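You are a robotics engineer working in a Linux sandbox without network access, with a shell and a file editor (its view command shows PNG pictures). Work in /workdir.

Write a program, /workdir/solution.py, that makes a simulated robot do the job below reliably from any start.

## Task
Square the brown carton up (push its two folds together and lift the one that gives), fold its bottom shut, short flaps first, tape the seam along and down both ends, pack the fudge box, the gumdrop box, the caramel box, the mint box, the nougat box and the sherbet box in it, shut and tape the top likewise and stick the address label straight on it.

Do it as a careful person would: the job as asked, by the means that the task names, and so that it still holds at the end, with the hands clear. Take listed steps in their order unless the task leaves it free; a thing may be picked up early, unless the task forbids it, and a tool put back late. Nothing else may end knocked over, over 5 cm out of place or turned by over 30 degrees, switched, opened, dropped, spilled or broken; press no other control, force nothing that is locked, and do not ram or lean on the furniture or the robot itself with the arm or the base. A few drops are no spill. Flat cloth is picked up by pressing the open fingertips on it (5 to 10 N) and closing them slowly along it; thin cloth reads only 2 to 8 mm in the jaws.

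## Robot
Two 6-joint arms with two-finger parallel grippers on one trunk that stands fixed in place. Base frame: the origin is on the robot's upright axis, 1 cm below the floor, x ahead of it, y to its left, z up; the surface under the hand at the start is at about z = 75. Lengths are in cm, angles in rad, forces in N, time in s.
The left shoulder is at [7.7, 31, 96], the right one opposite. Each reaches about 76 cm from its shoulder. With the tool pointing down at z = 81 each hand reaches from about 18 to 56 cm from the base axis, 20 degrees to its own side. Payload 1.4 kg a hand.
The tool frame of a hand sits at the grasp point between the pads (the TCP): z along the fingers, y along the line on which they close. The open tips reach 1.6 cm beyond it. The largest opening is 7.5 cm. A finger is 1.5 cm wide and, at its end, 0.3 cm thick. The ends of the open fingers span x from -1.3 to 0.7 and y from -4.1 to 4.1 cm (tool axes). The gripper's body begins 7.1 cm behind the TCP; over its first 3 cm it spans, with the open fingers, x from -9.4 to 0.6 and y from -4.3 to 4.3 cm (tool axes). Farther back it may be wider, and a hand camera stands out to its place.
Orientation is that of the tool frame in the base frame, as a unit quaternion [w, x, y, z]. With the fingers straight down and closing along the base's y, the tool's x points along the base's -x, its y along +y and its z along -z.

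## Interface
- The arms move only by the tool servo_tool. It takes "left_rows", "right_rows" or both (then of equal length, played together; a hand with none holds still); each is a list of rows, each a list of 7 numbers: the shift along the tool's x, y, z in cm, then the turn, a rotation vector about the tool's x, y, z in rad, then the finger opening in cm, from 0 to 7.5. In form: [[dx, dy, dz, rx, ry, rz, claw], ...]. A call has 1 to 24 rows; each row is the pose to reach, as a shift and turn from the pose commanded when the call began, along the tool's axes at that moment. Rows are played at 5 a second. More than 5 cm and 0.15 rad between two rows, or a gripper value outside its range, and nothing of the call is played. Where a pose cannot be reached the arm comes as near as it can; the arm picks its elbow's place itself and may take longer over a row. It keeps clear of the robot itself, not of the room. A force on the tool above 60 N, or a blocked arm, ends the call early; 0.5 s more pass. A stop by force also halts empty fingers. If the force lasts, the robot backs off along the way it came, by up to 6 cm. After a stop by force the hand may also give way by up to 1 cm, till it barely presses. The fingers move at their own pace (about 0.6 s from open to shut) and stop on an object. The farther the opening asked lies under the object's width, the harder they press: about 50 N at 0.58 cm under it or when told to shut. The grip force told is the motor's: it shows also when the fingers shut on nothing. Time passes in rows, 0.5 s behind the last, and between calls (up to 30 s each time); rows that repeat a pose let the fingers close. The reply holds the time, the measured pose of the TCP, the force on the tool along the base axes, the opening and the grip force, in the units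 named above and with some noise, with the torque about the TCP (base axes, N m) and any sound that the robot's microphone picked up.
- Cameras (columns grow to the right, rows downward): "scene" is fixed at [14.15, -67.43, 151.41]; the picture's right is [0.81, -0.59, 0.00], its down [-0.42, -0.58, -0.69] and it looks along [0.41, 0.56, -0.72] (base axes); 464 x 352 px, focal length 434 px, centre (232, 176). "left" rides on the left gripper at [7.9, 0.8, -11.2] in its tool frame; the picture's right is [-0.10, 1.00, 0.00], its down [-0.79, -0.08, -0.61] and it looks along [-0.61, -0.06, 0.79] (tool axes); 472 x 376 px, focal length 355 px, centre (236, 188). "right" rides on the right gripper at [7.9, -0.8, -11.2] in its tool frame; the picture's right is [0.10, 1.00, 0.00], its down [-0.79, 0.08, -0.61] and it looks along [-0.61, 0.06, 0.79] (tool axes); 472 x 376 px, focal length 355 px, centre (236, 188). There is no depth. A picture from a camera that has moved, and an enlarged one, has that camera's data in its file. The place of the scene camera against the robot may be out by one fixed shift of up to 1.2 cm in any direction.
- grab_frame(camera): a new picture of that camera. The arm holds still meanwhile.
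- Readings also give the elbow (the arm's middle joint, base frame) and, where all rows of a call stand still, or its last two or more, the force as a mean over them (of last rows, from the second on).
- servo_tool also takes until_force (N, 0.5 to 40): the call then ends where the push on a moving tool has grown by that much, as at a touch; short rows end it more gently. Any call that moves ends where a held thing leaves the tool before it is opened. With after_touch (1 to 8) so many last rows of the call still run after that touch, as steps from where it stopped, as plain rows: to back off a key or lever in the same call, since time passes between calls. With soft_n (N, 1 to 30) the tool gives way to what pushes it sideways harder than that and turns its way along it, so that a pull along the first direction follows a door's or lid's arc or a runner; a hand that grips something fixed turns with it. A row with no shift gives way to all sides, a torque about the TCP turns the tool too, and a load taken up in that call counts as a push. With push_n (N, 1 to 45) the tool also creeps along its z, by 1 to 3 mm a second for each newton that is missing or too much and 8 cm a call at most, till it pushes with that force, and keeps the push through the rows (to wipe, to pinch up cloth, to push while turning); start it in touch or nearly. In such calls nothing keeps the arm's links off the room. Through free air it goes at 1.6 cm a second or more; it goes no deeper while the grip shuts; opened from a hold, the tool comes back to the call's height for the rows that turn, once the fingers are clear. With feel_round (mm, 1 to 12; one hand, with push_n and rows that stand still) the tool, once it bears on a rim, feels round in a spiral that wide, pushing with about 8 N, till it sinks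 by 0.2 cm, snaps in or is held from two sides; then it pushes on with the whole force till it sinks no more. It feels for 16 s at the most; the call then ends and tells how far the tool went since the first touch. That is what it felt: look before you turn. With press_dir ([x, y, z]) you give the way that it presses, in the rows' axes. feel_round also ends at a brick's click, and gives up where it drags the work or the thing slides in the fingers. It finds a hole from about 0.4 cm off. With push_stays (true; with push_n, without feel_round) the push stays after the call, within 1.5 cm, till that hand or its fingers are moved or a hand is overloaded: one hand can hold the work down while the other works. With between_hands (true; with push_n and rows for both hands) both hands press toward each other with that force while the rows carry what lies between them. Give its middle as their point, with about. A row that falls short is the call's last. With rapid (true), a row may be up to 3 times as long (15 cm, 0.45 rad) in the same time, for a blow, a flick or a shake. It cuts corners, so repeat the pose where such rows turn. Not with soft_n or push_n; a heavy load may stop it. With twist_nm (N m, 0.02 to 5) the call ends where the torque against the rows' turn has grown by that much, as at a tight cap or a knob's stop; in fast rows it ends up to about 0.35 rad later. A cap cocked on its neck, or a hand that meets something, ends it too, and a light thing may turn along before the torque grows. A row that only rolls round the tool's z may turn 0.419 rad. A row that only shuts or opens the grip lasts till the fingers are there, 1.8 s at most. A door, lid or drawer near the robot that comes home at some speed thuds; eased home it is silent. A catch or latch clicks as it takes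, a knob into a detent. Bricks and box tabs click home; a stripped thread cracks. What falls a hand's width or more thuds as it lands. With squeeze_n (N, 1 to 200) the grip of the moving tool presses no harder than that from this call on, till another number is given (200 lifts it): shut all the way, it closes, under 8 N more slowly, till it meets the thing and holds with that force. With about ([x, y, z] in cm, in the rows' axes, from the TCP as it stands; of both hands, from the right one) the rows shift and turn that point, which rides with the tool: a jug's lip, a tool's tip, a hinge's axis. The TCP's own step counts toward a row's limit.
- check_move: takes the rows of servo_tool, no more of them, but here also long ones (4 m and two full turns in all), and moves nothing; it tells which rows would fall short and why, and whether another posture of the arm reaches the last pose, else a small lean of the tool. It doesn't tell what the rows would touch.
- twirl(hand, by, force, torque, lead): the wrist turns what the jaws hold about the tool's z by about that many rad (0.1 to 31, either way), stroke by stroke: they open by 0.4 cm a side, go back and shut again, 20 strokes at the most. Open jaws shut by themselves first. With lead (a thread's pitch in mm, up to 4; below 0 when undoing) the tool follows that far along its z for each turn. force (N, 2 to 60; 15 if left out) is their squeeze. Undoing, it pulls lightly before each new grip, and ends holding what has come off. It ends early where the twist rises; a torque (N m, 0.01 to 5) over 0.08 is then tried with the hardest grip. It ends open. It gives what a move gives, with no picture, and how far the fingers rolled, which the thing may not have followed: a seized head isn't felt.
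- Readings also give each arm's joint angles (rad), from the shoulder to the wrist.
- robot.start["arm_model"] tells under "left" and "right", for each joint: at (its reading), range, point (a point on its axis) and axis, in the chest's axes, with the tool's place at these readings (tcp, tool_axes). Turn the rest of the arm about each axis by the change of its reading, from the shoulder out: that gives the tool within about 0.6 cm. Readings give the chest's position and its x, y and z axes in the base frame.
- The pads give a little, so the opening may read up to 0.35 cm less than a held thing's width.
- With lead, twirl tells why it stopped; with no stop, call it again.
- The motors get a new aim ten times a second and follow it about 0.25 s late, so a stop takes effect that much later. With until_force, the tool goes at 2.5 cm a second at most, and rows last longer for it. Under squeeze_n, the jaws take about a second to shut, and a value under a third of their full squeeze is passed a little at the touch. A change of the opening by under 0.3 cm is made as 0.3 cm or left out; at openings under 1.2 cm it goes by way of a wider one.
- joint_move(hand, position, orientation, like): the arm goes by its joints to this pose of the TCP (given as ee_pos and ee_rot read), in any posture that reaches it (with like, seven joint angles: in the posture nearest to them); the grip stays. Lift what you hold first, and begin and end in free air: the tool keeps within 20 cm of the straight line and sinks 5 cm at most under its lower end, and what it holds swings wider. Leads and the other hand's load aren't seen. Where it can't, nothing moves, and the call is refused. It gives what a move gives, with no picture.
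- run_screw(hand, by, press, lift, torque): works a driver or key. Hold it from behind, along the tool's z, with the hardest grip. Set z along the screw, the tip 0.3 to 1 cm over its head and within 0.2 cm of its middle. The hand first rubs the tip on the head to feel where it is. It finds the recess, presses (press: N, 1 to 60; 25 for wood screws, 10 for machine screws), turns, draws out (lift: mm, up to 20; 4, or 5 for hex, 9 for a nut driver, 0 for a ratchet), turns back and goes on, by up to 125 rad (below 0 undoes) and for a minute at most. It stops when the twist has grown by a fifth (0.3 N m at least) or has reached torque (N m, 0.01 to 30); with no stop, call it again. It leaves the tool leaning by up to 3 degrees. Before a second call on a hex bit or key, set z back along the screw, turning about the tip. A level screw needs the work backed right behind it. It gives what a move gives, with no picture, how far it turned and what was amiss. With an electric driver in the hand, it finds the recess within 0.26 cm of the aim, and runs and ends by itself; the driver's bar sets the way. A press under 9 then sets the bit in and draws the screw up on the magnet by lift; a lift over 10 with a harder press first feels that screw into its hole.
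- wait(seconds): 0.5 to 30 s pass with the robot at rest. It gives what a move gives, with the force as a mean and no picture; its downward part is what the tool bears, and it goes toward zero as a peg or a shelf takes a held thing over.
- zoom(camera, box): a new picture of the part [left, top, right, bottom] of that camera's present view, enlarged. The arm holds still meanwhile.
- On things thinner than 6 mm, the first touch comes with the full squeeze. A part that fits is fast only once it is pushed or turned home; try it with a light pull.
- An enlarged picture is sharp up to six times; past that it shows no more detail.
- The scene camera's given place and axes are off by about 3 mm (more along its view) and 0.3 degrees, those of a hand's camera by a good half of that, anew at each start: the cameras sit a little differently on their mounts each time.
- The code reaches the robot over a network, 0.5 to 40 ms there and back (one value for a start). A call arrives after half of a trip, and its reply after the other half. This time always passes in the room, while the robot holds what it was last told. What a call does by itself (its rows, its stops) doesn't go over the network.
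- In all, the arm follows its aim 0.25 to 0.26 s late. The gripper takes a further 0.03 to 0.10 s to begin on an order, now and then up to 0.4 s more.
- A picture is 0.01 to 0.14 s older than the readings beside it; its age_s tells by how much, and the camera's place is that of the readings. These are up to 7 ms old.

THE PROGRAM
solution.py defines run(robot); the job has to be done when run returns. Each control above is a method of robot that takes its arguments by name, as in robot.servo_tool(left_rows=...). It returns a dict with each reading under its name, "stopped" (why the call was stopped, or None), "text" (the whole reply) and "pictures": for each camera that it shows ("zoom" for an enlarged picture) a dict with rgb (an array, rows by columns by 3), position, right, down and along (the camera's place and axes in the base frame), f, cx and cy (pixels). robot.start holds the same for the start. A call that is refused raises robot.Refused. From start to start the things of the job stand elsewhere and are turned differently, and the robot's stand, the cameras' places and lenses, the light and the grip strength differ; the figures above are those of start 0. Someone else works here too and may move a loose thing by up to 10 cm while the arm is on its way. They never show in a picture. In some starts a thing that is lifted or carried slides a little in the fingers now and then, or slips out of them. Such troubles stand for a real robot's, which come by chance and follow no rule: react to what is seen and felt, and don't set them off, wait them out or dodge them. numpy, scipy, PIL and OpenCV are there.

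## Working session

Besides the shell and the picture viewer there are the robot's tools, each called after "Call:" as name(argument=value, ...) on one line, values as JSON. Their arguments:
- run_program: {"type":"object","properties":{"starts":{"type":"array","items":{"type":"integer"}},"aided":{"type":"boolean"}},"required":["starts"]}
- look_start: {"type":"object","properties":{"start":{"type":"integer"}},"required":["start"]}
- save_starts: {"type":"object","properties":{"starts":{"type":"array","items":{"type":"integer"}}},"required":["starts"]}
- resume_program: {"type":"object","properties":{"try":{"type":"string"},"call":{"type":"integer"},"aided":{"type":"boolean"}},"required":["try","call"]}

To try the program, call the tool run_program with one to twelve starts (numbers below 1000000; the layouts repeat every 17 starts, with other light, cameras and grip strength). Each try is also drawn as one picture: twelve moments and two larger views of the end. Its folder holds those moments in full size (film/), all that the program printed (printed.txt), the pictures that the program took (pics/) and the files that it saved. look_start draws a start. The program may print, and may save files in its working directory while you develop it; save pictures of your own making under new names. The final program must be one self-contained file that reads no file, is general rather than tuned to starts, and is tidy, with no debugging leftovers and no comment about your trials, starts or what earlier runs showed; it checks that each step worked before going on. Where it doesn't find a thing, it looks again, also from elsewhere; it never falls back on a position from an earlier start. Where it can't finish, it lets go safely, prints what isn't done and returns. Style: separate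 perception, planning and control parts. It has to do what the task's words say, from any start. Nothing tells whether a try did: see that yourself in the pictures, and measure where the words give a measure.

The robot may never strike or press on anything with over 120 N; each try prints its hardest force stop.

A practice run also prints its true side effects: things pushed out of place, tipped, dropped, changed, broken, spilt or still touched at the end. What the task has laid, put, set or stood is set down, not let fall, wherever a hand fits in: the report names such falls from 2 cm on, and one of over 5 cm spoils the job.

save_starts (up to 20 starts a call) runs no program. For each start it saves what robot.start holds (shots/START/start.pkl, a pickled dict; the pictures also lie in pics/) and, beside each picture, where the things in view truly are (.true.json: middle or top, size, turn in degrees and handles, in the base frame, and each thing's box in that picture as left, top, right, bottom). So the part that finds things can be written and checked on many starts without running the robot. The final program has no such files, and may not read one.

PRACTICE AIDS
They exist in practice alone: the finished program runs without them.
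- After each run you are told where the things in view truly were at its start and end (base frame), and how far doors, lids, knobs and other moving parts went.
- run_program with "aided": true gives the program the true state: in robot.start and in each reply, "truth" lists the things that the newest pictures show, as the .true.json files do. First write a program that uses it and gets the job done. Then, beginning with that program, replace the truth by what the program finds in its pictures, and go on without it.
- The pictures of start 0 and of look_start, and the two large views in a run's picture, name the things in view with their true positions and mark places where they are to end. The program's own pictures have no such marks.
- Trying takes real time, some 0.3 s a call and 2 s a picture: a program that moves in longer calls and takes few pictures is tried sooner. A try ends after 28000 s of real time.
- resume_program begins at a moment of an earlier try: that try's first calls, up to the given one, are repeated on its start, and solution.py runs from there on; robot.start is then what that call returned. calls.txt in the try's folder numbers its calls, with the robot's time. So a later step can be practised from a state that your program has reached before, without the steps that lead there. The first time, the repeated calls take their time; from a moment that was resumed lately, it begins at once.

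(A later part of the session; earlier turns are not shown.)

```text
start 3: the program ran to its end; ended at 573 s after 310 calls; force stops 0; side effects: none; picture: runs/078_start3/film.png
truly, at the start (base frame, cm): brown carton middle [49.7, 18.0, 75.0], turned -86.0 degrees; fudge box middle [40.7, 34.8, 76.5], turned 86.0 degrees; brown carton inside top [45.2, 17.6, 83.7], turned -86.0 degrees; gumdrop box middle [27.9, 14.9, 76.2], turned -171.0 degrees; caramel box middle [46.1, 46.8, 76.4], turned -153.0 degrees; mint box middle [56.2, 37.7, 75.9], turned 46.0 degrees; nougat box middle [30.0, 36.3, 76.2], turned -84.0 degrees; sherbet box middle [57.1, 48.2, 76.3], turned -173.0 degrees; address label middle [69.7, -22.1, 82.3], turned -104.0 degrees; brown carton back bottom flap middle [41.6, 0.3, 76.0], turned to 0.0 degrees (shut 90.0, open 0.0); brown carton right bottom flap middle [42.2, -3.1, 75.3], turned to -0.0 degrees (shut 90.0, open 0.0); brown carton front bottom flap middle [40.3, 17.3, 75.0], turned to 0.0 degrees (shut 90.0, open 0.0); brown carton left bottom flap middle [40.4, 20.8, 75.7], turned to 0.0 degrees (shut 90.0, open 0.0); brown carton back wall middle [50.9, 1.0, 76.0], turned to 178.0 degrees (shut 90.0, open 0.0); brown carton left wall middle [49.4, 21.5, 75.7], turned to 2.0 degrees (shut 90.0, open 0.0); brown carton back top flap middle [60.3, 1.7, 76.0], turned to 0.0 degrees (shut 90.0, open 0.0)
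truly, at the end (base frame, cm): brown carton middle [30.8, -22.1, 88.4], turned -26.0 degrees; fudge box middle [33.0, 48.0, 76.5], turned 123.0 degrees; brown carton inside top [34.6, -14.3, 92.9], turned -26.0 degrees; gumdrop box middle [38.0, 60.2, 76.2], turned -48.0 degrees; caramel box middle [46.1, 46.8, 76.4], turned -153.0 degrees; mint box middle [56.2, 37.7, 75.9], turned 46.0 degrees; nougat box middle [30.0, 36.3, 76.2], turned -84.0 degrees; sherbet box middle [57.1, 48.2, 76.3], turned -173.0 degrees; address label middle [69.7, -22.1, 82.3], turned -104.0 degrees; brown carton front bottom flap middle [30.8, -22.2, 97.8], turned to -1.0 degrees (shut 90.0, open 0.0); brown carton right bottom flap middle [42.1, -17.7, 93.0], turned to 90.8 degrees (shut 90.0, open 0.0); brown carton back bottom flap middle [38.2, -8.4, 97.4], turned to 25.0 degrees (shut 90.0, open 0.0); brown carton right wall middle [45.9, -19.8, 88.4], turned to 87.7 degrees (shut 90.0, open 0.0); brown carton left bottom flap middle [27.8, -11.2, 92.9], turned to 92.5 degrees (shut 90.0, open 0.0); brown carton left wall middle [23.9, -9.1, 88.4], turned to 87.7 degrees (shut 90.0, open 0.0); brown carton back wall middle [39.0, -6.8, 88.4], turned to 92.3 degrees (shut 90.0, open 0.0)
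truly, parts that move: brown carton back bottom flap turns from 90 (shut) to 0 (open) degrees: 0 at the start, -21 to 48.4 on the way, 25 at the end; brown carton right bottom flap turns from 90 (shut) to 0 (open) degrees: -0 at the start, -0.1 to 152.8 on the way, 90.8 at the end; brown carton front bottom flap turns from 90 (shut) to 0 (open) degrees: 0 at the start, -13.3 to 1.6 on the way, -1 at the end; brown carton left bottom flap turns from 90 (shut) to 0 (open) degrees: 0 at the start, -0.3 to 155.5 on the way, 92.5 at the end; brown carton back wall turns from 90 (shut) to 0 (open) degrees: 178 at the start, 45 to 178 on the way, 92.3 at the end; brown carton left wall turns from 90 (shut) to 0 (open) degrees: 2 at the start, 2 to 107 on the way, 87.7 at the end; brown carton back top flap turns from 90 (shut) to 0 (open) degrees: 0 at the start, 0 to 7.4 on the way, 7.4 at the end; brown carton left top flap turns from 90 (shut) to 0 (open) degrees: 0 at the start, 0 to 0.2 on the way, 0.2 at the end
FAILED fold the long bottom flaps 309 Trouble('it did not work in several tries') until:2029 < shape:2034 < fold_long_flap:2572 < fold_long_bottom_flaps:2576 < run:2893

start 4: the program ran to its end; ended at 436 s after 224 calls; force stops 0; side effects: none; picture: runs/078_start4/film.png
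truly, at the start (base frame, cm): brown carton middle [40.3, -9.7, 74.9], turned -92.0 degrees; fudge box middle [31.1, 8.1, 76.5], turned 19.0 degrees; brown carton inside top [35.8, -9.5, 83.5], turned -92.0 degrees; gumdrop box middle [43.0, 9.1, 76.1], turned -100.0 degrees; caramel box middle [63.5, -10.9, 76.4], turned -90.0 degrees; mint box middle [44.9, 27.9, 75.8], turned -153.0 degrees; nougat box middle [60.0, 2.7, 76.1], turned 16.0 degrees; sherbet box middle [55.2, 23.7, 76.3], turned 161.0 degrees; address label middle [56.9, -45.9, 82.2], turned -92.0 degrees; brown carton back bottom flap middle [30.2, -26.3, 75.8], turned to 0.0 degrees (shut 90.0, open 0.0); brown carton back wall middle [39.6, -26.7, 75.8], turned to 178.0 degrees (shut 90.0, open 0.0); brown carton front bottom flap middle [30.9, -9.3, 74.9], turned to 0.0 degrees (shut 90.0, open 0.0); brown carton left bottom flap middle [31.4, -5.8, 75.6], turned to 0.0 degrees (shut 90.0, open 0.0); brown carton back top flap middle [49.0, -27.0, 75.8], turned to 0.0 degrees (shut 90.0, open 0.0); brown carton left wall middle [40.4, -6.2, 75.6], turned to 2.0 degrees (shut 90.0, open 0.0); brown carton front top flap middle [49.6, -10.0, 74.9], turned to 0.0 degrees (shut 90.0, open 0.0)
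truly, at the end (base frame, cm): fudge box middle [48.6, 40.2, 76.5], turned 104.0 degrees; brown carton inside top [35.8, -9.5, 83.5], turned -92.0 degrees; gumdrop box middle [36.5, 41.9, 76.1], turned -68.0 degrees; caramel box middle [63.5, -10.9, 76.4], turned -90.0 degrees; mint box middle [44.9, 27.9, 75.8], turned -153.0 degrees; nougat box middle [34.7, 31.5, 76.1], turned 68.0 degrees; sherbet box middle [54.1, 31.6, 76.3], turned 108.0 degrees; address label middle [56.9, -45.9, 82.2], turned -92.0 degrees; brown carton left top flap middle [49.4, -6.5, 75.6], turned to 0.0 degrees (shut 90.0, open 0.0); brown carton front top flap middle [49.6, -10.0, 74.9], turned to 0.0 degrees (shut 90.0, open 0.0); brown carton left wall middle [40.4, -6.2, 75.6], turned to 2.0 degrees (shut 90.0, open 0.0); leaflet middle [82.7, -9.8, 88.0], turned -92.0 degrees; brown carton back top flap middle [49.0, -27.0, 75.8], turned to 0.0 degrees (shut 90.0, open 0.0); brown carton left bottom flap middle [31.4, -5.8, 75.6], turned to 0.0 degrees (shut 90.0, open 0.0); brown carton front bottom flap middle [30.9, -9.3, 74.9], turned to 0.0 degrees (shut 90.0, open 0.0); brown carton right top flap middle [48.4, -30.5, 75.2], turned to -0.0 degrees (shut 90.0, open 0.0)
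truly, parts that move: brown carton back bottom flap turns from 90 (shut) to 0 (open) degrees: 0 at the start, 0 to 0 on the way, 0 at the end; brown carton back wall turns from 90 (shut) to 0 (open) degrees: 178 at the start, 178 to 178 on the way, 178 at the end; brown carton front bottom flap turns from 90 (shut) to 0 (open) degrees: 0 at the start, 0 to 0 on the way, 0 at the end; brown carton left bottom flap turns from 90 (shut) to 0 (open) degrees: 0 at the start, 0 to 0 on the way, 0 at the end; brown carton back top flap turns from 90 (shut) to 0 (open) degrees: 0 at the start, 0 to 0 on the way, 0 at the end; brown carton left wall turns from 90 (shut) to 0 (open) degrees: 2 at the start, 2 to 2 on the way, 2 at the end; brown carton front top flap turns from 90 (shut) to 0 (open) degrees: 0 at the start, 0 to 0 on the way, 0 at the end; brown carton left top flap turns from 90 (shut) to 0 (open) degrees: 0 at the start, 0 to 0 on the way, 0 at the end
127 Trying again: the sherbet box has been moved
FAILED make room for the carton 223 Trouble('it did not work in several tries') until:2029 < gather_boxes:2176 < run:2893

start 5: the program ran to its end; ended at 580 s after 318 calls; force stops 0; side effects: none; picture: runs/078_start5/film.png
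truly, at the start (base frame, cm): brown carton middle [40.7, -2.2, 73.2], turned -99.0 degrees; fudge box middle [30.1, 22.3, 74.8], turned -6.0 degrees; brown carton inside top [36.3, -1.5, 81.9], turned -99.0 degrees; gumdrop box middle [50.8, 30.2, 74.5], turned 107.0 degrees; caramel box middle [59.4, 40.3, 74.7], turned -50.0 degrees; mint box middle [41.8, 18.7, 74.2], turned 125.0 degrees; nougat box middle [55.7, 12.1, 74.5], turned -103.0 degrees; sherbet box middle [64.6, 26.7, 74.6], turned -10.0 degrees; address label middle [59.1, -38.4, 80.5], turned -84.0 degrees; brown carton front bottom flap middle [31.4, -0.7, 73.2], turned to 0.0 degrees (shut 90.0, open 0.0); brown carton left bottom flap middle [32.4, 2.7, 73.9], turned to 0.0 degrees (shut 90.0, open 0.0); brown carton back bottom flap middle [28.7, -17.4, 74.2], turned to 0.0 degrees (shut 90.0, open 0.0); brown carton left wall middle [41.2, 1.3, 73.9], turned to 2.0 degrees (shut 90.0, open 0.0); brown carton back wall middle [37.9, -19.0, 74.2], turned to 178.0 degrees (shut 90.0, open 0.0); brown carton front top flap middle [49.9, -3.7, 73.2], turned to 0.0 degrees (shut 90.0, open 0.0); brown carton left top flap middle [50.1, -0.2, 73.9], turned to 0.0 degrees (shut 90.0, open 0.0)
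truly, at the end (base frame, cm): brown carton middle [29.6, -28.9, 86.7], turned -19.0 degrees; fudge box middle [39.4, 50.7, 74.8], turned 122.0 degrees; brown carton inside top [32.3, -20.7, 91.1], turned -19.0 degrees; gumdrop box middle [50.8, 30.2, 74.5], turned 107.0 degrees; caramel box middle [59.4, 40.3, 74.7], turned -50.0 degrees; mint box middle [48.2, 44.9, 74.2], turned 110.0 degrees; nougat box middle [37.6, 39.0, 74.5], turned -80.0 degrees; sherbet box middle [28.1, 51.4, 74.6], turned -12.0 degrees; address label middle [59.1, -38.4, 80.5], turned -84.0 degrees; brown carton front bottom flap middle [29.5, -29.0, 96.1], turned to -1.2 degrees (shut 90.0, open 0.0); brown carton right bottom flap middle [40.2, -23.1, 91.2], turned to 91.5 degrees (shut 90.0, open 0.0); brown carton back bottom flap middle [35.1, -14.4, 95.7], turned to 24.5 degrees (shut 90.0, open 0.0); brown carton right wall middle [44.2, -24.6, 86.7], turned to 87.7 degrees (shut 90.0, open 0.0); brown carton left bottom flap middle [25.1, -18.4, 91.1], turned to 92.7 degrees (shut 90.0, open 0.0); brown carton back wall middle [35.7, -12.7, 86.7], turned to 92.3 degrees (shut 90.0, open 0.0); brown carton left wall middle [21.1, -16.9, 86.7], turned to 87.7 degrees (shut 90.0, open 0.0)
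truly, parts that move: brown carton front bottom flap turns from 90 (shut) to 0 (open) degrees: 0 at the start, -7.9 to 0.8 on the way, -1.2 at the end; brown carton left bottom flap turns from 90 (shut) to 0 (open) degrees: 0 at the start, -0.2 to 155.1 on the way, 92.7 at the end; brown carton back bottom flap turns from 90 (shut) to 0 (open) degrees: 0 at the start, -22.9 to 47.3 on the way, 24.5 at the end; brown carton left wall turns from 90 (shut) to 0 (open) degrees: 2 at the start, 2 to 106.9 on the way, 87.7 at the end; brown carton back wall turns from 90 (shut) to 0 (open) degrees: 178 at the start, 45 to 178 on the way, 92.3 at the end; brown carton front top flap turns from 90 (shut) to 0 (open) degrees: 0 at the start, 0 to 1.4 on the way, 1.4 at the end; brown carton left top flap turns from 90 (shut) to 0 (open) degrees: 0 at the start, -0.1 to 0 on the way, 0 at the end; brown carton back top flap turns from 90 (shut) to 0 (open) degrees: 0 at the start, -5.7 to 0.2 on the way, -5.7 at the end
FAILED fold the long bottom flaps 317 Trouble('it did not work in several tries') until:2029 < shape:2034 < fold_long_flap:2572 < fold_long_bottom_flaps:2576 < run:2893

start 6: the program ran to its end; ended at 609 s after 336 calls; force stops 0; side effects: none; picture: runs/078_start6/film.png
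truly, at the start (base frame, cm): brown carton middle [45.2, -4.4, 74.2], turned -111.0 degrees; fudge box middle [27.3, 17.7, 75.6], turned -115.0 degrees; brown carton inside top [41.0, -2.8, 82.8], turned -111.0 degrees; gumdrop box middle [29.5, 27.8, 75.3], turned -112.0 degrees; caramel box middle [41.0, 22.1, 75.5], turned -98.0 degrees; mint box middle [63.0, 19.7, 75.0], turned -176.0 degrees; nougat box middle [50.8, 17.8, 75.3], turned -84.0 degrees; sherbet box middle [41.2, 35.2, 75.4], turned 2.0 degrees; address label middle [64.1, -36.0, 81.5], turned -113.0 degrees; brown carton back bottom flap middle [30.4, -16.9, 75.1], turned to 0.0 degrees (shut 90.0, open 0.0); brown carton right bottom flap middle [29.5, -20.4, 74.5], turned to -0.0 degrees (shut 90.0, open 0.0); brown carton back wall middle [39.2, -20.3, 75.1], turned to 178.0 degrees (shut 90.0, open 0.0); brown carton front bottom flap middle [36.4, -1.0, 74.2], turned to 0.0 degrees (shut 90.0, open 0.0); brown carton left bottom flap middle [38.0, 2.1, 74.8], turned to 0.0 degrees (shut 90.0, open 0.0); brown carton right wall middle [37.9, -23.6, 74.5], turned to 2.0 degrees (shut 90.0, open 0.0); brown carton left wall middle [46.4, -1.1, 74.8], turned to 2.0 degrees (shut 90.0, open 0.0)
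truly, at the end (base frame, cm): brown carton middle [34.9, -31.3, 87.6], turned -15.0 degrees; fudge box middle [41.9, 44.9, 75.6], turned -68.0 degrees; brown carton inside top [37.2, -22.9, 92.1], turned -15.0 degrees; gumdrop box middle [34.4, 49.5, 75.3], turned -55.0 degrees; caramel box middle [50.5, 49.1, 75.5], turned -65.0 degrees; mint box middle [50.0, 29.4, 75.0], turned -103.0 degrees; nougat box middle [50.0, 38.6, 75.3], turned -78.0 degrees; sherbet box middle [41.2, 35.2, 75.4], turned 2.0 degrees; address label middle [64.1, -36.0, 81.5], turned -113.0 degrees; brown carton front bottom flap middle [34.9, -31.4, 97.0], turned to -1.3 degrees (shut 90.0, open 0.0); brown carton back bottom flap middle [39.3, -16.4, 96.6], turned to 24.6 degrees (shut 90.0, open 0.0); brown carton left bottom flap middle [29.7, -20.9, 92.7], turned to 85.2 degrees (shut 90.0, open 0.0); brown carton right bottom flap middle [44.9, -25.0, 92.6], turned to 85.7 degrees (shut 90.0, open 0.0); brown carton left wall middle [25.6, -19.7, 87.6], turned to 89.2 degrees (shut 90.0, open 0.0); brown carton back wall middle [39.8, -14.6, 87.6], turned to 90.8 degrees (shut 90.0, open 0.0); brown carton right wall middle [49.1, -26.2, 87.6], turned to 89.2 degrees (shut 90.0, open 0.0)
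truly, parts that move: brown carton back bottom flap turns from 90 (shut) to 0 (open) degrees: 0 at the start, -20.1 to 48 on the way, 24.6 at the end; brown carton right bottom flap turns from 90 (shut) to 0 (open) degrees: -0 at the start, -0.8 to 141.1 on the way, 85.7 at the end; brown carton back wall turns from 90 (shut) to 0 (open) degrees: 178 at the start, 45 to 178 on the way, 90.8 at the end; brown carton front bottom flap turns from 90 (shut) to 0 (open) degrees: 0 at the start, -3.7 to 0.4 on the way, -1.3 at the end; brown carton left bottom flap turns from 90 (shut) to 0 (open) degrees: 0 at the start, -1 to 142.9 on the way, 85.2 at the end; brown carton right wall turns from 90 (shut) to 0 (open) degrees: 2 at the start, 2 to 135 on the way, 89.2 at the end; brown carton left wall turns from 90 (shut) to 0 (open) degrees: 2 at the start, 2 to 106.2 on the way, 89.2 at the end; brown carton left top flap turns from 90 (shut) to 0 (open) degrees: 0 at the start, 0 to 0 on the way, -0 at the end
FAILED fold the long bottom flaps 335 Trouble('it did not work in several tries') until:2029 < shape:2034 < fold_long_flap:2572 < fold_long_bottom_flaps:2576 < run:2893

start 9: the program ran to its end; ended at 356 s after 198 calls; force stops 0; side effects: none; picture: runs/078_start9/film.png
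truly, at the start (base frame, cm): brown carton middle [47.4, -7.9, 73.6], turned -95.0 degrees; fudge box middle [37.1, 10.5, 75.2], turned 0.0 degrees; brown carton inside top [43.0, -7.5, 82.3], turned -95.0 degrees; gumdrop box middle [39.6, 21.1, 74.9], turned -3.0 degrees; caramel box middle [49.8, 20.9, 75.1], turned 105.0 degrees; mint box middle [71.9, 11.1, 74.6], turned -58.0 degrees; nougat box middle [51.1, 11.0, 74.9], turned 88.0 degrees; sherbet box middle [52.2, 33.8, 75.0], turned -160.0 degrees; address label middle [70.2, -36.0, 81.0], turned -91.0 degrees; brown carton back bottom flap middle [36.6, -24.0, 74.6], turned to 0.0 degrees (shut 90.0, open 0.0); brown carton front bottom flap middle [38.1, -7.1, 73.6], turned to 0.0 degrees (shut 90.0, open 0.0); brown carton left bottom flap middle [38.8, -3.6, 74.3], turned to 0.0 degrees (shut 90.0, open 0.0); brown carton right bottom flap middle [36.7, -27.5, 73.9], turned to -0.0 degrees (shut 90.0, open 0.0); brown carton back wall middle [46.0, -24.8, 74.6], turned to 178.0 degrees (shut 90.0, open 0.0); brown carton left wall middle [47.7, -4.4, 74.3], turned to 2.0 degrees (shut 90.0, open 0.0); brown carton right wall middle [45.7, -28.3, 73.9], turned to 2.0 degrees (shut 90.0, open 0.0)
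truly, at the end (base frame, cm): fudge box middle [36.2, 41.4, 75.2], turned 111.0 degrees; brown carton inside top [43.0, -7.5, 82.3], turned -95.0 degrees; gumdrop box middle [47.0, 43.1, 74.9], turned -71.0 degrees; caramel box middle [42.1, 32.7, 75.1], turned 96.0 degrees; mint box middle [71.9, 11.1, 74.6], turned -58.0 degrees; nougat box middle [58.9, 41.7, 74.9], turned 104.0 degrees; sherbet box middle [52.2, 33.8, 75.0], turned -160.0 degrees; address label middle [70.2, -36.0, 81.0], turned -91.0 degrees; brown carton left top flap middle [56.7, -5.2, 74.3], turned to 0.0 degrees (shut 90.0, open 0.0); brown carton left wall middle [47.7, -4.4, 74.3], turned to 2.0 degrees (shut 90.0, open 0.0); brown carton front top flap middle [56.8, -8.7, 73.6], turned to 0.0 degrees (shut 90.0, open 0.0); brown carton left bottom flap middle [38.8, -3.6, 74.3], turned to 0.0 degrees (shut 90.0, open 0.0); brown carton front bottom flap middle [38.1, -7.1, 73.6], turned to 0.0 degrees (shut 90.0, open 0.0); leaflet middle [89.2, -4.6, 86.7], turned -87.0 degrees; brown carton back top flap middle [55.3, -25.6, 74.6], turned to 0.0 degrees (shut 90.0, open 0.0); brown carton back wall middle [46.0, -24.8, 74.6], turned to 178.0 degrees (shut 90.0, open 0.0)
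truly, parts that move: brown carton back bottom flap turns from 90 (shut) to 0 (open) degrees: 0 at the start, 0 to 0 on the way, 0 at the end; brown carton front bottom flap turns from 90 (shut) to 0 (open) degrees: 0 at the start, 0 to 0 on the way, 0 at the end; brown carton left bottom flap turns from 90 (shut) to 0 (open) degrees: 0 at the start, 0 to 0 on the way, 0 at the end; brown carton right bottom flap turns from 90 (shut) to 0 (open) degrees: -0 at the start, -0 to -0 on the way, -0 at the end; brown carton back wall turns from 90 (shut) to 0 (open) degrees: 178 at the start, 178 to 178 on the way, 178 at the end; brown carton left wall turns from 90 (shut) to 0 (open) degrees: 2 at the start, 2 to 2 on the way, 2 at the end; brown carton right wall turns from 90 (shut) to 0 (open) degrees: 2 at the start, 2 to 2 on the way, 2 at the end; brown carton left top flap turns from 90 (shut) to 0 (open) degrees: 0 at the start, 0 to 0 on the way, 0 at the end
FAILED make room for the carton 197 Trouble('it did not work in several tries') until:2029 < gather_boxes:2176 < run:2893

start 10: the program ran to its end; ended at 642 s after 349 calls; force stops 0; side effects: none; picture: runs/078_start10/film.png
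truly, at the start (base frame, cm): brown carton middle [49.7, -12.1, 75.1], turned -115.0 degrees; fudge box middle [37.3, 8.0, 76.7], turned 7.0 degrees; brown carton inside top [45.6, -10.2, 83.8], turned -115.0 degrees; gumdrop box middle [36.5, 21.6, 76.4], turned 91.0 degrees; caramel box middle [63.6, 17.1, 76.6], turned -15.0 degrees; mint box middle [58.9, 7.8, 76.1], turned 107.0 degrees; nougat box middle [70.7, -17.5, 76.4], turned -102.0 degrees; sherbet box middle [52.7, 21.5, 76.5], turned -107.0 degrees; address label middle [70.2, -50.8, 82.5], turned -69.0 degrees; brown carton back bottom flap middle [33.9, -23.5, 76.1], turned to 0.0 degrees (shut 90.0, open 0.0); brown carton right bottom flap middle [32.8, -26.9, 75.4], turned to -0.0 degrees (shut 90.0, open 0.0); brown carton front bottom flap middle [41.2, -8.1, 75.1], turned to 0.0 degrees (shut 90.0, open 0.0); brown carton back wall middle [42.4, -27.5, 76.1], turned to 178.0 degrees (shut 90.0, open 0.0); brown carton left bottom flap middle [43.0, -5.1, 75.8], turned to 0.0 degrees (shut 90.0, open 0.0); brown carton right wall middle [40.9, -30.7, 75.4], turned to 2.0 degrees (shut 90.0, open 0.0); brown carton left wall middle [51.1, -9.0, 75.8], turned to 2.0 degrees (shut 90.0, open 0.0)
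truly, at the end (base frame, cm): brown carton middle [34.5, -30.4, 88.6], turned -13.0 degrees; fudge box middle [39.7, 38.8, 76.7], turned 104.0 degrees; brown carton inside top [36.4, -22.0, 93.1], turned -13.0 degrees; gumdrop box middle [51.8, 37.4, 76.4], turned 99.0 degrees; caramel box middle [62.0, 33.1, 76.6], turned -72.0 degrees; mint box middle [42.5, 28.6, 76.1], turned 89.0 degrees; nougat box middle [63.4, 22.3, 76.4], turned -97.0 degrees; sherbet box middle [52.7, 21.5, 76.5], turned -107.0 degrees; address label middle [70.2, -50.8, 82.5], turned -69.0 degrees; brown carton front bottom flap middle [34.5, -30.4, 98.0], turned to 0.7 degrees (shut 90.0, open 0.0); brown carton left bottom flap middle [29.0, -20.4, 93.0], turned to 93.6 degrees (shut 90.0, open 0.0); brown carton back bottom flap middle [38.6, -15.4, 97.6], turned to 24.9 degrees (shut 90.0, open 0.0); brown carton left wall middle [24.9, -19.3, 88.6], turned to 87.7 degrees (shut 90.0, open 0.0); brown carton right bottom flap middle [44.4, -23.7, 93.1], turned to 92.9 degrees (shut 90.0, open 0.0); brown carton front top flap middle [34.5, -30.4, 79.2], turned to 0.5 degrees (shut 90.0, open 0.0); brown carton back wall middle [39.0, -13.7, 88.6], turned to 92.3 degrees (shut 90.0, open 0.0)
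truly, parts that move: brown carton back bottom flap turns from 90 (shut) to 0 (open) degrees: 0 at the start, -20.7 to 48 on the way, 24.9 at the end; brown carton right bottom flap turns from 90 (shut) to 0 (open) degrees: -0 at the start, -1.2 to 155.1 on the way, 92.9 at the end; brown carton front bottom flap turns from 90 (shut) to 0 (open) degrees: 0 at the start, -4.8 to 2.3 on the way, 0.7 at the end; brown carton back wall turns from 90 (shut) to 0 (open) degrees: 178 at the start, 45 to 178 on the way, 92.3 at the end; brown carton left bottom flap turns from 90 (shut) to 0 (open) degrees: 0 at the start, -0.6 to 155.7 on the way, 93.6 at the end; brown carton right wall turns from 90 (shut) to 0 (open) degrees: 2 at the start, 2 to 135 on the way, 87.7 at the end; brown carton left wall turns from 90 (shut) to 0 (open) degrees: 2 at the start, 2 to 106.6 on the way, 87.7 at the end; brown carton left top flap turns from 90 (shut) to 0 (open) degrees: 0 at the start, -0.1 to 0 on the way, -0.1 at the end
FAILED fold the long bottom flaps 348 Trouble('it did not work in several tries') until:2029 < shape:2034 < fold_long_flap:2572 < fold_long_bottom_flaps:2576 < run:2893

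start 12: the program ran to its end; ended at 719 s after 375 calls; force stops 0; side effects: none; picture: runs/078_start12/film.png
truly, at the start (base frame, cm): brown carton middle [34.1, -14.7, 74.4], turned -96.0 degrees; fudge box middle [34.0, 10.4, 75.9], turned 105.0 degrees; brown carton inside top [29.7, -14.2, 83.1], turned -96.0 degrees; gumdrop box middle [49.0, 21.6, 75.6], turned -122.0 degrees; caramel box middle [59.3, -8.4, 75.8], turned -159.0 degrees; mint box middle [60.1, 9.9, 75.3], turned -52.0 degrees; nougat box middle [27.5, 20.9, 75.6], turned 156.0 degrees; sherbet box middle [51.2, 4.9, 75.7], turned 179.0 degrees; address label middle [48.0, -51.9, 81.7], turned -96.0 degrees; brown carton left wall middle [34.5, -11.2, 75.1], turned to 2.0 degrees (shut 90.0, open 0.0); brown carton back wall middle [32.2, -31.5, 75.4], turned to 178.0 degrees (shut 90.0, open 0.0); brown carton front top flap middle [43.5, -15.7, 74.4], turned to 0.0 degrees (shut 90.0, open 0.0); brown carton front bottom flap middle [24.8, -13.6, 74.4], turned to 0.0 degrees (shut 90.0, open 0.0); brown carton left top flap middle [43.5, -12.2, 75.1], turned to 0.0 degrees (shut 90.0, open 0.0); brown carton left bottom flap middle [25.6, -10.2, 75.1], turned to 0.0 degrees (shut 90.0, open 0.0); brown carton back top flap middle [41.5, -32.6, 75.4], turned to 0.0 degrees (shut 90.0, open 0.0)
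truly, at the end (base frame, cm): brown carton middle [27.5, -29.5, 87.9], turned -29.0 degrees; fudge box middle [53.7, 34.8, 75.9], turned 96.0 degrees; brown carton inside top [31.6, -21.9, 92.3], turned -29.0 degrees; gumdrop box middle [42.0, 27.2, 75.6], turned -95.0 degrees; caramel box middle [60.8, 18.3, 75.8], turned -104.0 degrees; mint box middle [35.3, 33.4, 75.3], turned -62.0 degrees; nougat box middle [43.0, 36.1, 75.6], turned -81.0 degrees; sherbet box middle [52.5, 25.7, 75.7], turned -96.0 degrees; address label middle [48.0, -51.9, 81.7], turned -96.0 degrees; brown carton front bottom flap middle [27.4, -29.5, 97.2], turned to -1.3 degrees (shut 90.0, open 0.0); brown carton back bottom flap middle [35.6, -16.1, 96.9], turned to 24.4 degrees (shut 90.0, open 0.0); brown carton right bottom flap middle [38.9, -25.7, 92.6], turned to 89.0 degrees (shut 90.0, open 0.0); brown carton left bottom flap middle [25.0, -18.3, 92.2], turned to 93.8 degrees (shut 90.0, open 0.0); brown carton right wall middle [42.6, -27.9, 87.9], turned to 87.7 degrees (shut 90.0, open 0.0); brown carton back wall middle [36.4, -14.6, 87.9], turned to 92.3 degrees (shut 90.0, open 0.0); brown carton left wall middle [21.3, -16.1, 87.9], turned to 87.7 degrees (shut 90.0, open 0.0)
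truly, parts that move: brown carton left wall turns from 90 (shut) to 0 (open) degrees: 2 at the start, 2 to 107.2 on the way, 87.7 at the end; brown carton back wall turns from 90 (shut) to 0 (open) degrees: 178 at the start, 45 to 178 on the way, 92.3 at the end; brown carton front top flap turns from 90 (shut) to 0 (open) degrees: 0 at the start, 0 to 0.4 on the way, 0.3 at the end; brown carton front bottom flap turns from 90 (shut) to 0 (open) degrees: 0 at the start, -4.5 to 0.3 on the way, -1.3 at the end; brown carton left top flap turns from 90 (shut) to 0 (open) degrees: 0 at the start, 0 to 0 on the way, 0 at the end; brown carton left bottom flap turns from 90 (shut) to 0 (open) degrees: 0 at the start, 0 to 156.7 on the way, 93.8 at the end; brown carton back top flap turns from 90 (shut) to 0 (open) degrees: 0 at the start, -1.3 to 1.3 on the way, -1.3 at the end; brown carton back bottom flap turns from 90 (shut) to 0 (open) degrees: 0 at the start, -23 to 47.3 on the way, 24.4 at the end
161 Trying again: the mint box has been moved
FAILED fold the long bottom flaps 374 Trouble('it did not work in several tries') until:2029 < shape:2034 < fold_long_flap:2572 < fold_long_bottom_flaps:2576 < run:2893

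start 14: the program ran to its end; ended at 353 s after 183 calls; force stops 0; side effects: none; picture: runs/078_start14/film.png
truly, at the start (base frame, cm): fudge box middle [53.2, 22.4, 76.0], turned -127.0 degrees; brown carton inside top [44.4, -3.1, 83.3], turned -87.0 degrees; gumdrop box middle [42.6, 36.7, 75.8], turned -137.0 degrees; caramel box middle [61.4, 36.7, 76.0], turned -79.0 degrees; mint box middle [39.3, 25.2, 75.5], turned -94.0 degrees; nougat box middle [67.9, 14.8, 75.8], turned -3.0 degrees; sherbet box middle [72.3, 2.1, 75.9], turned -174.0 degrees; address label middle [68.4, -37.6, 82.0], turned -87.0 degrees; brown carton front bottom flap middle [39.4, -3.3, 74.6], turned to 0.0 degrees (shut 90.0, open 0.0); brown carton left bottom flap middle [39.7, 0.2, 75.3], turned to 0.0 degrees (shut 90.0, open 0.0); brown carton back bottom flap middle [40.2, -20.3, 75.6], turned to 0.0 degrees (shut 90.0, open 0.0); brown carton right bottom flap middle [40.8, -23.8, 74.9], turned to -0.0 degrees (shut 90.0, open 0.0); brown carton left wall middle [48.7, 0.6, 75.3], turned to 2.0 degrees (shut 90.0, open 0.0); brown carton back wall middle [49.6, -19.9, 75.6], turned to 178.0 degrees (shut 90.0, open 0.0); brown carton right wall middle [49.7, -23.4, 74.9], turned to 2.0 degrees (shut 90.0, open 0.0); brown carton left top flap middle [57.6, 1.0, 75.3], turned to 0.0 degrees (shut 90.0, open 0.0)
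truly, at the end (base frame, cm): brown carton middle [48.8, -2.9, 74.6], turned -87.0 degrees; fudge box middle [35.8, 47.6, 76.0], turned -59.0 degrees; brown carton inside top [44.4, -3.1, 83.3], turned -87.0 degrees; gumdrop box middle [42.6, 36.7, 75.8], turned -137.0 degrees; caramel box middle [61.4, 36.7, 76.0], turned -79.0 degrees; mint box middle [46.2, 48.9, 75.5], turned -64.0 degrees; nougat box middle [67.8, 15.2, 75.8], turned -2.0 degrees; sherbet box middle [71.0, 8.1, 75.9], turned -175.0 degrees; address label middle [68.4, -37.6, 82.0], turned -87.0 degrees; brown carton left top flap middle [57.6, 1.0, 75.3], turned to 0.1 degrees (shut 90.0, open 0.0); brown carton front top flap middle [58.2, -2.5, 74.6], turned to 0.0 degrees (shut 90.0, open 0.0); brown carton left wall middle [48.7, 0.6, 75.3], turned to 2.0 degrees (shut 90.0, open 0.0); leaflet middle [91.1, 0.5, 87.7], turned -87.0 degrees; brown carton left bottom flap middle [39.7, 0.2, 75.3], turned to 0.0 degrees (shut 90.0, open 0.0); brown carton front bottom flap middle [39.4, -3.3, 74.6], turned to 0.0 degrees (shut 90.0, open 0.0); brown carton back top flap middle [58.9, -19.5, 75.6], turned to 0.0 degrees (shut 90.0, open 0.0)
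truly, parts that move: brown carton front bottom flap turns from 90 (shut) to 0 (open) degrees: 0 at the start, 0 to 0 on the way, 0 at the end; brown carton left bottom flap turns from 90 (shut) to 0 (open) degrees: 0 at the start, 0 to 0 on the way, 0 at the end; brown carton back bottom flap turns from 90 (shut) to 0 (open) degrees: 0 at the start, 0 to 0 on the way, 0 at the end; brown carton right bottom flap turns from 90 (shut) to 0 (open) degrees: -0 at the start, -0 to -0 on the way, -0 at the end; brown carton left wall turns from 90 (shut) to 0 (open) degrees: 2 at the start, 2 to 2 on the way, 2 at the end; brown carton back wall turns from 90 (shut) to 0 (open) degrees: 178 at the start, 178 to 178 on the way, 178 at the end; brown carton right wall turns from 90 (shut) to 0 (open) degrees: 2 at the start, 2 to 2 on the way, 2 at the end; brown carton left top flap turns from 90 (shut) to 0 (open) degrees: 0 at the start, 0 to 0.1 on the way, 0.1 at the end
FAILED make room for the carton 182 Trouble('it did not work in several tries') until:2029 < gather_boxes:2176 < run:2893

start 16: the program ran to its end; ended at 382 s after 189 calls; force stops 0; side effects: none; picture: runs/078_start16/film.png
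truly, at the start (base frame, cm): brown carton middle [40.2, -1.2, 73.9], turned -80.0 degrees; fudge box middle [34.8, 20.0, 75.5], turned -2.0 degrees; brown carton inside top [35.8, -1.9, 82.6], turned -80.0 degrees; gumdrop box middle [50.8, 34.1, 75.2], turned -110.0 degrees; caramel box middle [60.0, 11.3, 75.4], turned -106.0 degrees; mint box middle [45.3, 17.8, 74.9], turned -117.0 degrees; nougat box middle [57.4, 23.6, 75.2], turned -157.0 degrees; sherbet box middle [64.0, -6.2, 75.3], turned 159.0 degrees; address label middle [65.3, -45.4, 81.3], turned -66.0 degrees; brown carton back bottom flap middle [33.9, -19.5, 74.9], turned to 0.0 degrees (shut 90.0, open 0.0); brown carton front bottom flap middle [31.0, -2.8, 73.9], turned to 0.0 degrees (shut 90.0, open 0.0); brown carton left bottom flap middle [30.8, 0.8, 74.6], turned to 0.0 degrees (shut 90.0, open 0.0); brown carton back wall middle [43.1, -17.9, 74.9], turned to 178.0 degrees (shut 90.0, open 0.0); brown carton left wall middle [39.6, 2.3, 74.6], turned to 2.0 degrees (shut 90.0, open 0.0); brown carton back top flap middle [52.4, -16.3, 74.9], turned to 0.0 degrees (shut 90.0, open 0.0); brown carton front top flap middle [49.5, 0.4, 73.9], turned to 0.0 degrees (shut 90.0, open 0.0)
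truly, at the end (base frame, cm): brown carton middle [39.6, -0.7, 73.9], turned -78.0 degrees; fudge box middle [43.3, 42.7, 75.5], turned 109.0 degrees; brown carton inside top [35.2, -1.7, 82.6], turned -78.0 degrees; gumdrop box middle [44.4, 32.7, 75.2], turned -110.0 degrees; caramel box middle [52.9, 42.7, 75.4], turned -74.0 degrees; mint box middle [41.5, 32.5, 77.7], turned -84.0 degrees; nougat box middle [57.4, 23.6, 75.2], turned -157.0 degrees; sherbet box middle [64.0, -6.2, 75.3], turned 159.0 degrees; address label middle [65.3, -45.4, 81.3], turned -66.0 degrees; brown carton front top flap middle [48.8, 1.2, 73.9], turned to -0.0 degrees (shut 90.0, open 0.0); brown carton left top flap middle [47.7, 4.5, 74.6], turned to 0.3 degrees (shut 90.0, open 0.0); brown carton back top flap middle [52.3, -15.4, 74.9], turned to 0.0 degrees (shut 90.0, open 0.0); brown carton left wall middle [38.9, 2.7, 74.6], turned to 2.0 degrees (shut 90.0, open 0.0); brown carton back wall middle [43.1, -17.4, 74.9], turned to 178.0 degrees (shut 90.0, open 0.0); leaflet middle [83.9, 0.0, 87.0], turned -104.0 degrees; brown carton left bottom flap middle [30.1, 0.9, 74.6], turned to 0.0 degrees (shut 90.0, open 0.0)
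truly, parts that move: brown carton back bottom flap turns from 90 (shut) to 0 (open) degrees: 0 at the start, 0 to 0 on the way, 0 at the end; brown carton front bottom flap turns from 90 (shut) to 0 (open) degrees: 0 at the start, 0 to 0 on the way, 0 at the end; brown carton left bottom flap turns from 90 (shut) to 0 (open) degrees: 0 at the start, 0 to 0 on the way, 0 at the end; brown carton back wall turns from 90 (shut) to 0 (open) degrees: 178 at the start, 178 to 178 on the way, 178 at the end; brown carton left wall turns from 90 (shut) to 0 (open) degrees: 2 at the start, 2 to 2 on the way, 2 at the end; brown carton back top flap turns from 90 (shut) to 0 (open) degrees: 0 at the start, 0 to 0 on the way, 0 at the end; brown carton front top flap turns from 90 (shut) to 0 (open) degrees: 0 at the start, 0 to 0 on the way, -0 at the end; brown carton left top flap turns from 90 (shut) to 0 (open) degrees: 0 at the start, 0 to 0.3 on the way, 0.3 at the end
FAILED make room for the carton 188 Trouble('it did not work in several tries') until:2029 < gather_boxes:2176 < run:2893
```

```bash
cd /workdir; ./lg 078:4 170 224 | cut -c1-170; ./lg 078:3 270 310 | cut -c1-170; ./lg 078:16 100 189 | cut -c1-170
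```

```text
173 caramel (63.9,-10.6,1) [7.8 5.2 3.4] (array([ 0.5, 0.4, -0. ]), 1, [5.2, 7.8, 3.3])
178 . shove_box:7 | l tip -16.0 19.5 5.7 lag 0.0 0.5 1.6 F -1 -2 -1 g0.0
183 caramel (63.8,-10.4,179) [7.8 5.2 3.4] (array([ 0.4, 0.6, -0. ]), -1, [5.2, 7.8, 3.3])
187 . shove_box:7 | l tip -16.2 19.4 5.7 lag 0.2 0.4 1.5 F 1 1 -1 g0.0
192 caramel (63.8,-10.4,179) [7.8 5.2 3.4] (array([ 0.4, 0.6, -0. ]), -1, [5.2, 7.8, 3.3])
196 . shove_box:7 | l tip -16.1 19.3 5.8 lag 0.0 0.5 1.4 F 1 1 -1 g0.0
201 caramel (63.9,-10.4,-1) [7.8 5.2 3.4] (array([ 0.5, 0.6, -0. ]), -1, [5.2, 7.8, 3.3])
205 . shove_box:7 | l tip -16.2 19.4 5.8 lag 0.0 0.5 1.5 F 1 2 -2 g0.0
210 caramel (63.9,-10.4,179) [7.8 5.2 3.4] (array([ 0.5, 0.6, -0. ]), -1, [5.2, 7.8, 3.3])
214 . shove_box:7 | l tip -16.3 19.4 5.8 lag 0.2 0.4 1.5 F -1 -1 -1 g0.0
219 caramel (63.8,-10.4,180) [7.8 5.2 3.4] (array([ 0.4, 0.6, -0. ]), 0, [5.2, 7.8, 3.3])
223 . shove_box:7 | l tip -16.2 19.3 5.6 lag 0.1 0.5 1.6 F 0 -1 -2 g0.0
FAILED make room for the carton 223 Trouble('it did not work in several tries') until:2029 < gather_boxes:2176 < run:2893
224 end T(39.8,-18.1,-93) t90 c2 
270 . unpinch:3 | l tip -5.3 2.7 26.5 lag 0.1 -0.0 0.7 F 0 0 -2 g4.5
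275 see(42.3,-6.3,-40) c87 R95 F26 L95 | T(42.4,-6.3,-39) t0 c88 bb25 lb93 rb92
278 . press_flap:7 | l tip -7.5 4.0 14.9 lag -0.4 -0.6 -0.8 F -2 2 1 g0.0
279 = T(39.1,-10.2,-32) t0 c88 bb25 bt6 lb93 rb91
281 . press_flap:9 | l tip -3.7 2.0 26.2 lag -0.0 -0.0 0.6 F -1 0 -2 g0.0
282 = T(39.2,-10.3,-32) t0 c88 bb25 lb93 rb91
287 see(39.1,-10.3,-33) c88 R95 F25 L95 | T(39.2,-10.3,-32) t0 c88 bb25 lb93 rb91
289 . press_flap:7 | l tip -3.1 5.4 16.4 lag -2.0 -1.1 -2.7 F 2 3 8 g0.0
290 = T(36.9,-13.8,-34) t8 c89 bb27 bt6 lb93 rb91
292 . press_flap:9 | l tip -0.8 2.2 27.3 lag -0.0 -0.2 -0.5 F -4 1 -2 g0.0
293 = T(38.0,-13.9,-43) t3 c89 bb25 lb93 rb91
298 see(39.2,-12.6,-44) c89 R95 F25 L95 | T(39.3,-12.5,-43) t0 c89 bb25 lb93 rb91
300 . press_flap:7 | l tip -8.4 4.1 14.2 lag -0.2 -0.5 -0.5 F -2 1 1 g0.0
301 = T(35.0,-14.8,-25) t0 c88 bb25 bt7 lb92 rb91
303 . press_flap:9 | l tip -4.2 2.0 26.9 lag 0.1 -0.0 -0.0 F -1 -0 -1 g0.0
304 = T(35.1,-14.9,-26) t0 c88 bb25 lb92 rb91
309 see(34.9,-15.0,-28) c88 R95 F24 L95 | T(35.1,-14.9,-26) t0 c88 bb25 lb92 rb91
FAILED fold the long bottom flaps 309 Trouble('it did not work in several tries') until:2029 < shape:2034 < fold_long_flap:2572 < fold_long_bottom_flaps:2576 < run:2893
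310 end T(35.1,-14.9,-26) t0 c88 bb25 lb92 rb91
100 . move_box:6 | l tip -52.0 11.6 0.8 lag -0.3 0.5 0.0 F 1 -2 2 g5.2
102 . move_box:9 | l tip -52.0 11.9 5.3 lag -0.3 0.2 0.6 F 0 0 -2 g7.5
107 mint (45.7,18.3,-27) [7. 4.5 2.2] (array([ 0. , 0.2, -0.1]), 0, [4.6, 7.2, 2.2])
109 . take_box:5 | l tip -25.8 9.3 5.0 lag -0.1 -0.2 -0.6 F 1 0 2 g7.5
111 . take_box:9 | l tip -26.0 9.0 0.7 lag -0.2 -0.1 -0.4 F 0 0 2 g7.5
113 gripped 4.56 10.2
114 . take_box:11 | l tip -26.3 8.5 4.8 lag 0.3 0.6 1.0 F 0 -1 -3 g4.6
116 . move_box:6 | l tip -42.2 7.9 3.5 lag -0.4 -2.3 -2.3 F -0 -3 9 g4.6
118 . move_box:9 | l tip -42.6 5.5 5.6 lag 0.0 0.3 0.3 F 0 -1 -2 g7.4
123 caramel (60.8,11.6,-16) [7.6 5. 3.3] (array([ 0.3, 0. , -0.1]), 0, [5.1, 7.7, 3.3])
125 . take_box:5 | l tip -16.9 22.8 5.4 lag -0.2 -0.2 -1.1 F -1 -3 1 g7.4
127 . take_box:9 | l tip -16.9 22.9 1.1 lag -0.3 -0.5 -1.4 F -0 -1 1 g7.4
129 gripped 5.07 9.8
130 . take_box:11 | l tip -17.6 21.8 3.5 lag 0.6 0.9 2.1 F 0 0 -4 g5.1
132 . move_box:6 | l tip -50.4 21.9 1.0 lag -0.0 0.3 -0.3 F -0 -0 0 g5.1
134 . move_box:9 | l tip -50.4 21.7 4.6 lag -0.0 0.6 1.1 F -0 1 -2 g7.5
137 sherbet (64.3,-5.8,70) [7.4 4.9 3. ] (array([-0.1, 0.1, -0.1]), 1, [4.9, 7.4, 3.1])
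141 . shove_box:7 | l tip -7.9 19.2 5.5 lag 0.1 0.5 1.3 F 1 1 -2 g0.0
146 sherbet (64.5,-5.9,72) [7.4 4.9 3.1] (array([ 0.1, 0.1, -0.1]), 3, [4.9, 7.4, 3.1])
150 . shove_box:7 | l tip -8.0 19.3 5.5 lag 0.2 0.5 1.4 F 0 -0 -1 g0.0
155 sherbet (64.5,-5.9,74) [7.4 4.9 3.1] (array([ 0.1, 0.1, -0.1]), 5, [4.9, 7.4, 3.1])
159 . shove_box:7 | l tip -7.9 19.3 5.7 lag 0.0 0.4 1.1 F 1 1 -2 g0.0
164 sherbet (64.7,-6.0,71) [7.4 4.9 3.1] (array([ 0.2, -0.1, -0.1]), 2, [4.9, 7.4, 3.1])
168 . shove_box:7 | l tip -7.7 19.5 5.5 lag 0.1 0.4 1.4 F 1 0 -2 g0.0
174 sherbet (64.6,-5.9,72) [7.4 4.9 3. ] (array([ 0.1, 0.1, -0.1]), 3, [4.9, 7.4, 3.1])
179 . shove_box:7 | l tip -7.9 19.3 5.6 lag 0.1 0.5 1.2 F 2 1 -2 g0.0
184 sherbet (64.7,-6.0,70) [7.4 4.9 3.1] (array([ 0.2, -0.1, -0.1]), 1, [4.9, 7.4, 3.1])
188 . shove_box:7 | l tip -7.7 19.5 5.5 lag 0.1 0.5 1.4 F -0 -0 -3 g0.0
FAILED make room for the carton 188 Trouble('it did not work in several tries') until:2029 < gather_boxes:2176 < run:2893
189 end T(41.8,-8.9,-78) t89 c2 
```

```bash
cd /workdir && grep -n "def plan_drag" -A22 tmp/src_077/g_plans.py | head -40; grep -n "def plan_flap_press" -A16 tmp/src_077/g_plans.py; grep -n "def press_flap" -A14 tmp/src_077/j_job.py; python -c "import mujoco" ; ls /workdir
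```

```text
298:def plan_flap_press(arm, carton, name, room):
299-    """Poses in which the open fingers come astride a creased flap, and the outer one's pad takes it down."""
300-    along, lean, pitch, flip = grid([0, -2.5, -5], np.arange(-35, 31, 5), np.arange(-50, 51, 5), [0, 180])
301-    axes, now = (carton.hinge(name) @ rot_x(-lean) @ rot_y(180 - pitch))[:, :3, :3], getattr(carton, name)
302-    stations = [(now - 16, 11), (now - 15, 7.3), *np.linspace((now - 3, 7.3), (90, 5.8), 5), (45, 11)]
303-    paths = np.stack([pose(apply(carton.flap_frame(name, angle), [0, -CARD / 2, out]) + carton.way(along, 0, 0), axes)
304-                      @ shift(y=PINCH_GAP / 2) @ rot_z(flip) @ pose(-FINGERTIP) for angle, out in stations], 1)
305-    comfort = rate_paths(arm, paths, room.plus(carton.blocks(name + 'LR')), PINCH_GAP, 4)
306-    return paths[best_of(comfort - 0.004 * np.abs(lean) - 0.002 * np.abs(pitch) + 0.01 * along, 'press the flap down')]
307-
308-
309-def plan_seam_hold(arm, carton, room):
310-    """The open fingers with one tip on each shut long flap, near the left end."""
311-    along, pitch, skew, flip = grid([-6, -7.5, -9], np.arange(0, 51, 5), [0, -10, 10, -20, 20], [0, 180])
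312-    tools = fingertip_at(carton.point(along, 0, carton.top), carton.frame @ rot_z(skew) @ rot_y(180 - pitch) @ rot_z(flip))
313-    comfort = rate_paths(arm, from_above(tools, 7), room, OPEN)
314-    return tools[best_of(comfort - 0.003 * np.abs(pitch - 25) - 0.004 * np.abs(skew), 'hold the flaps down')]
560:    def press_flap(self, name):
561-        """The pad grips, so it can press plumb and does not push the carton away."""
562-        hands, carton = self.hands, self.place.carton
563-        hover, *tools, clear = plan_flap_press(hands.arm['left'], carton, name, self.room_for('left', carton))
564-        self.give_way('right', tools)
565-        hands.grip(left=PINCH_GAP)
566-        hands.travel('left', hover, self.room())
567-        hands.move(left=[hands.pressing('left', tool, -force * UP) for tool, force in zip(tools, (0, 0, 4, 8, 10, 12))], step=0.8)
568-        hands.wait(6)
569-        hands.move(left=[*tools[:-4:-1], clear], step=1.2)
570-        self.place.carton = replace(carton, **{name: sprung_back(90)})
571-
572-    def fold_long_flap(self, name, spot):
573-        self.shape(lambda carton: getattr(carton, name) > self.CREASED,
574-                   lambda: self.crease('left', name, self.place.carton.moved_to(spot.frame)), **{name: 12})
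S.py
__pycache__
build
dev.json
dm
dry.py
dry2.py
dryr.py
dv.py
ed.py
exp
fake.py
lg
lk.py
mk
mont.py
pics
runs
shots
show
solution.py
src
start0
tmp
```

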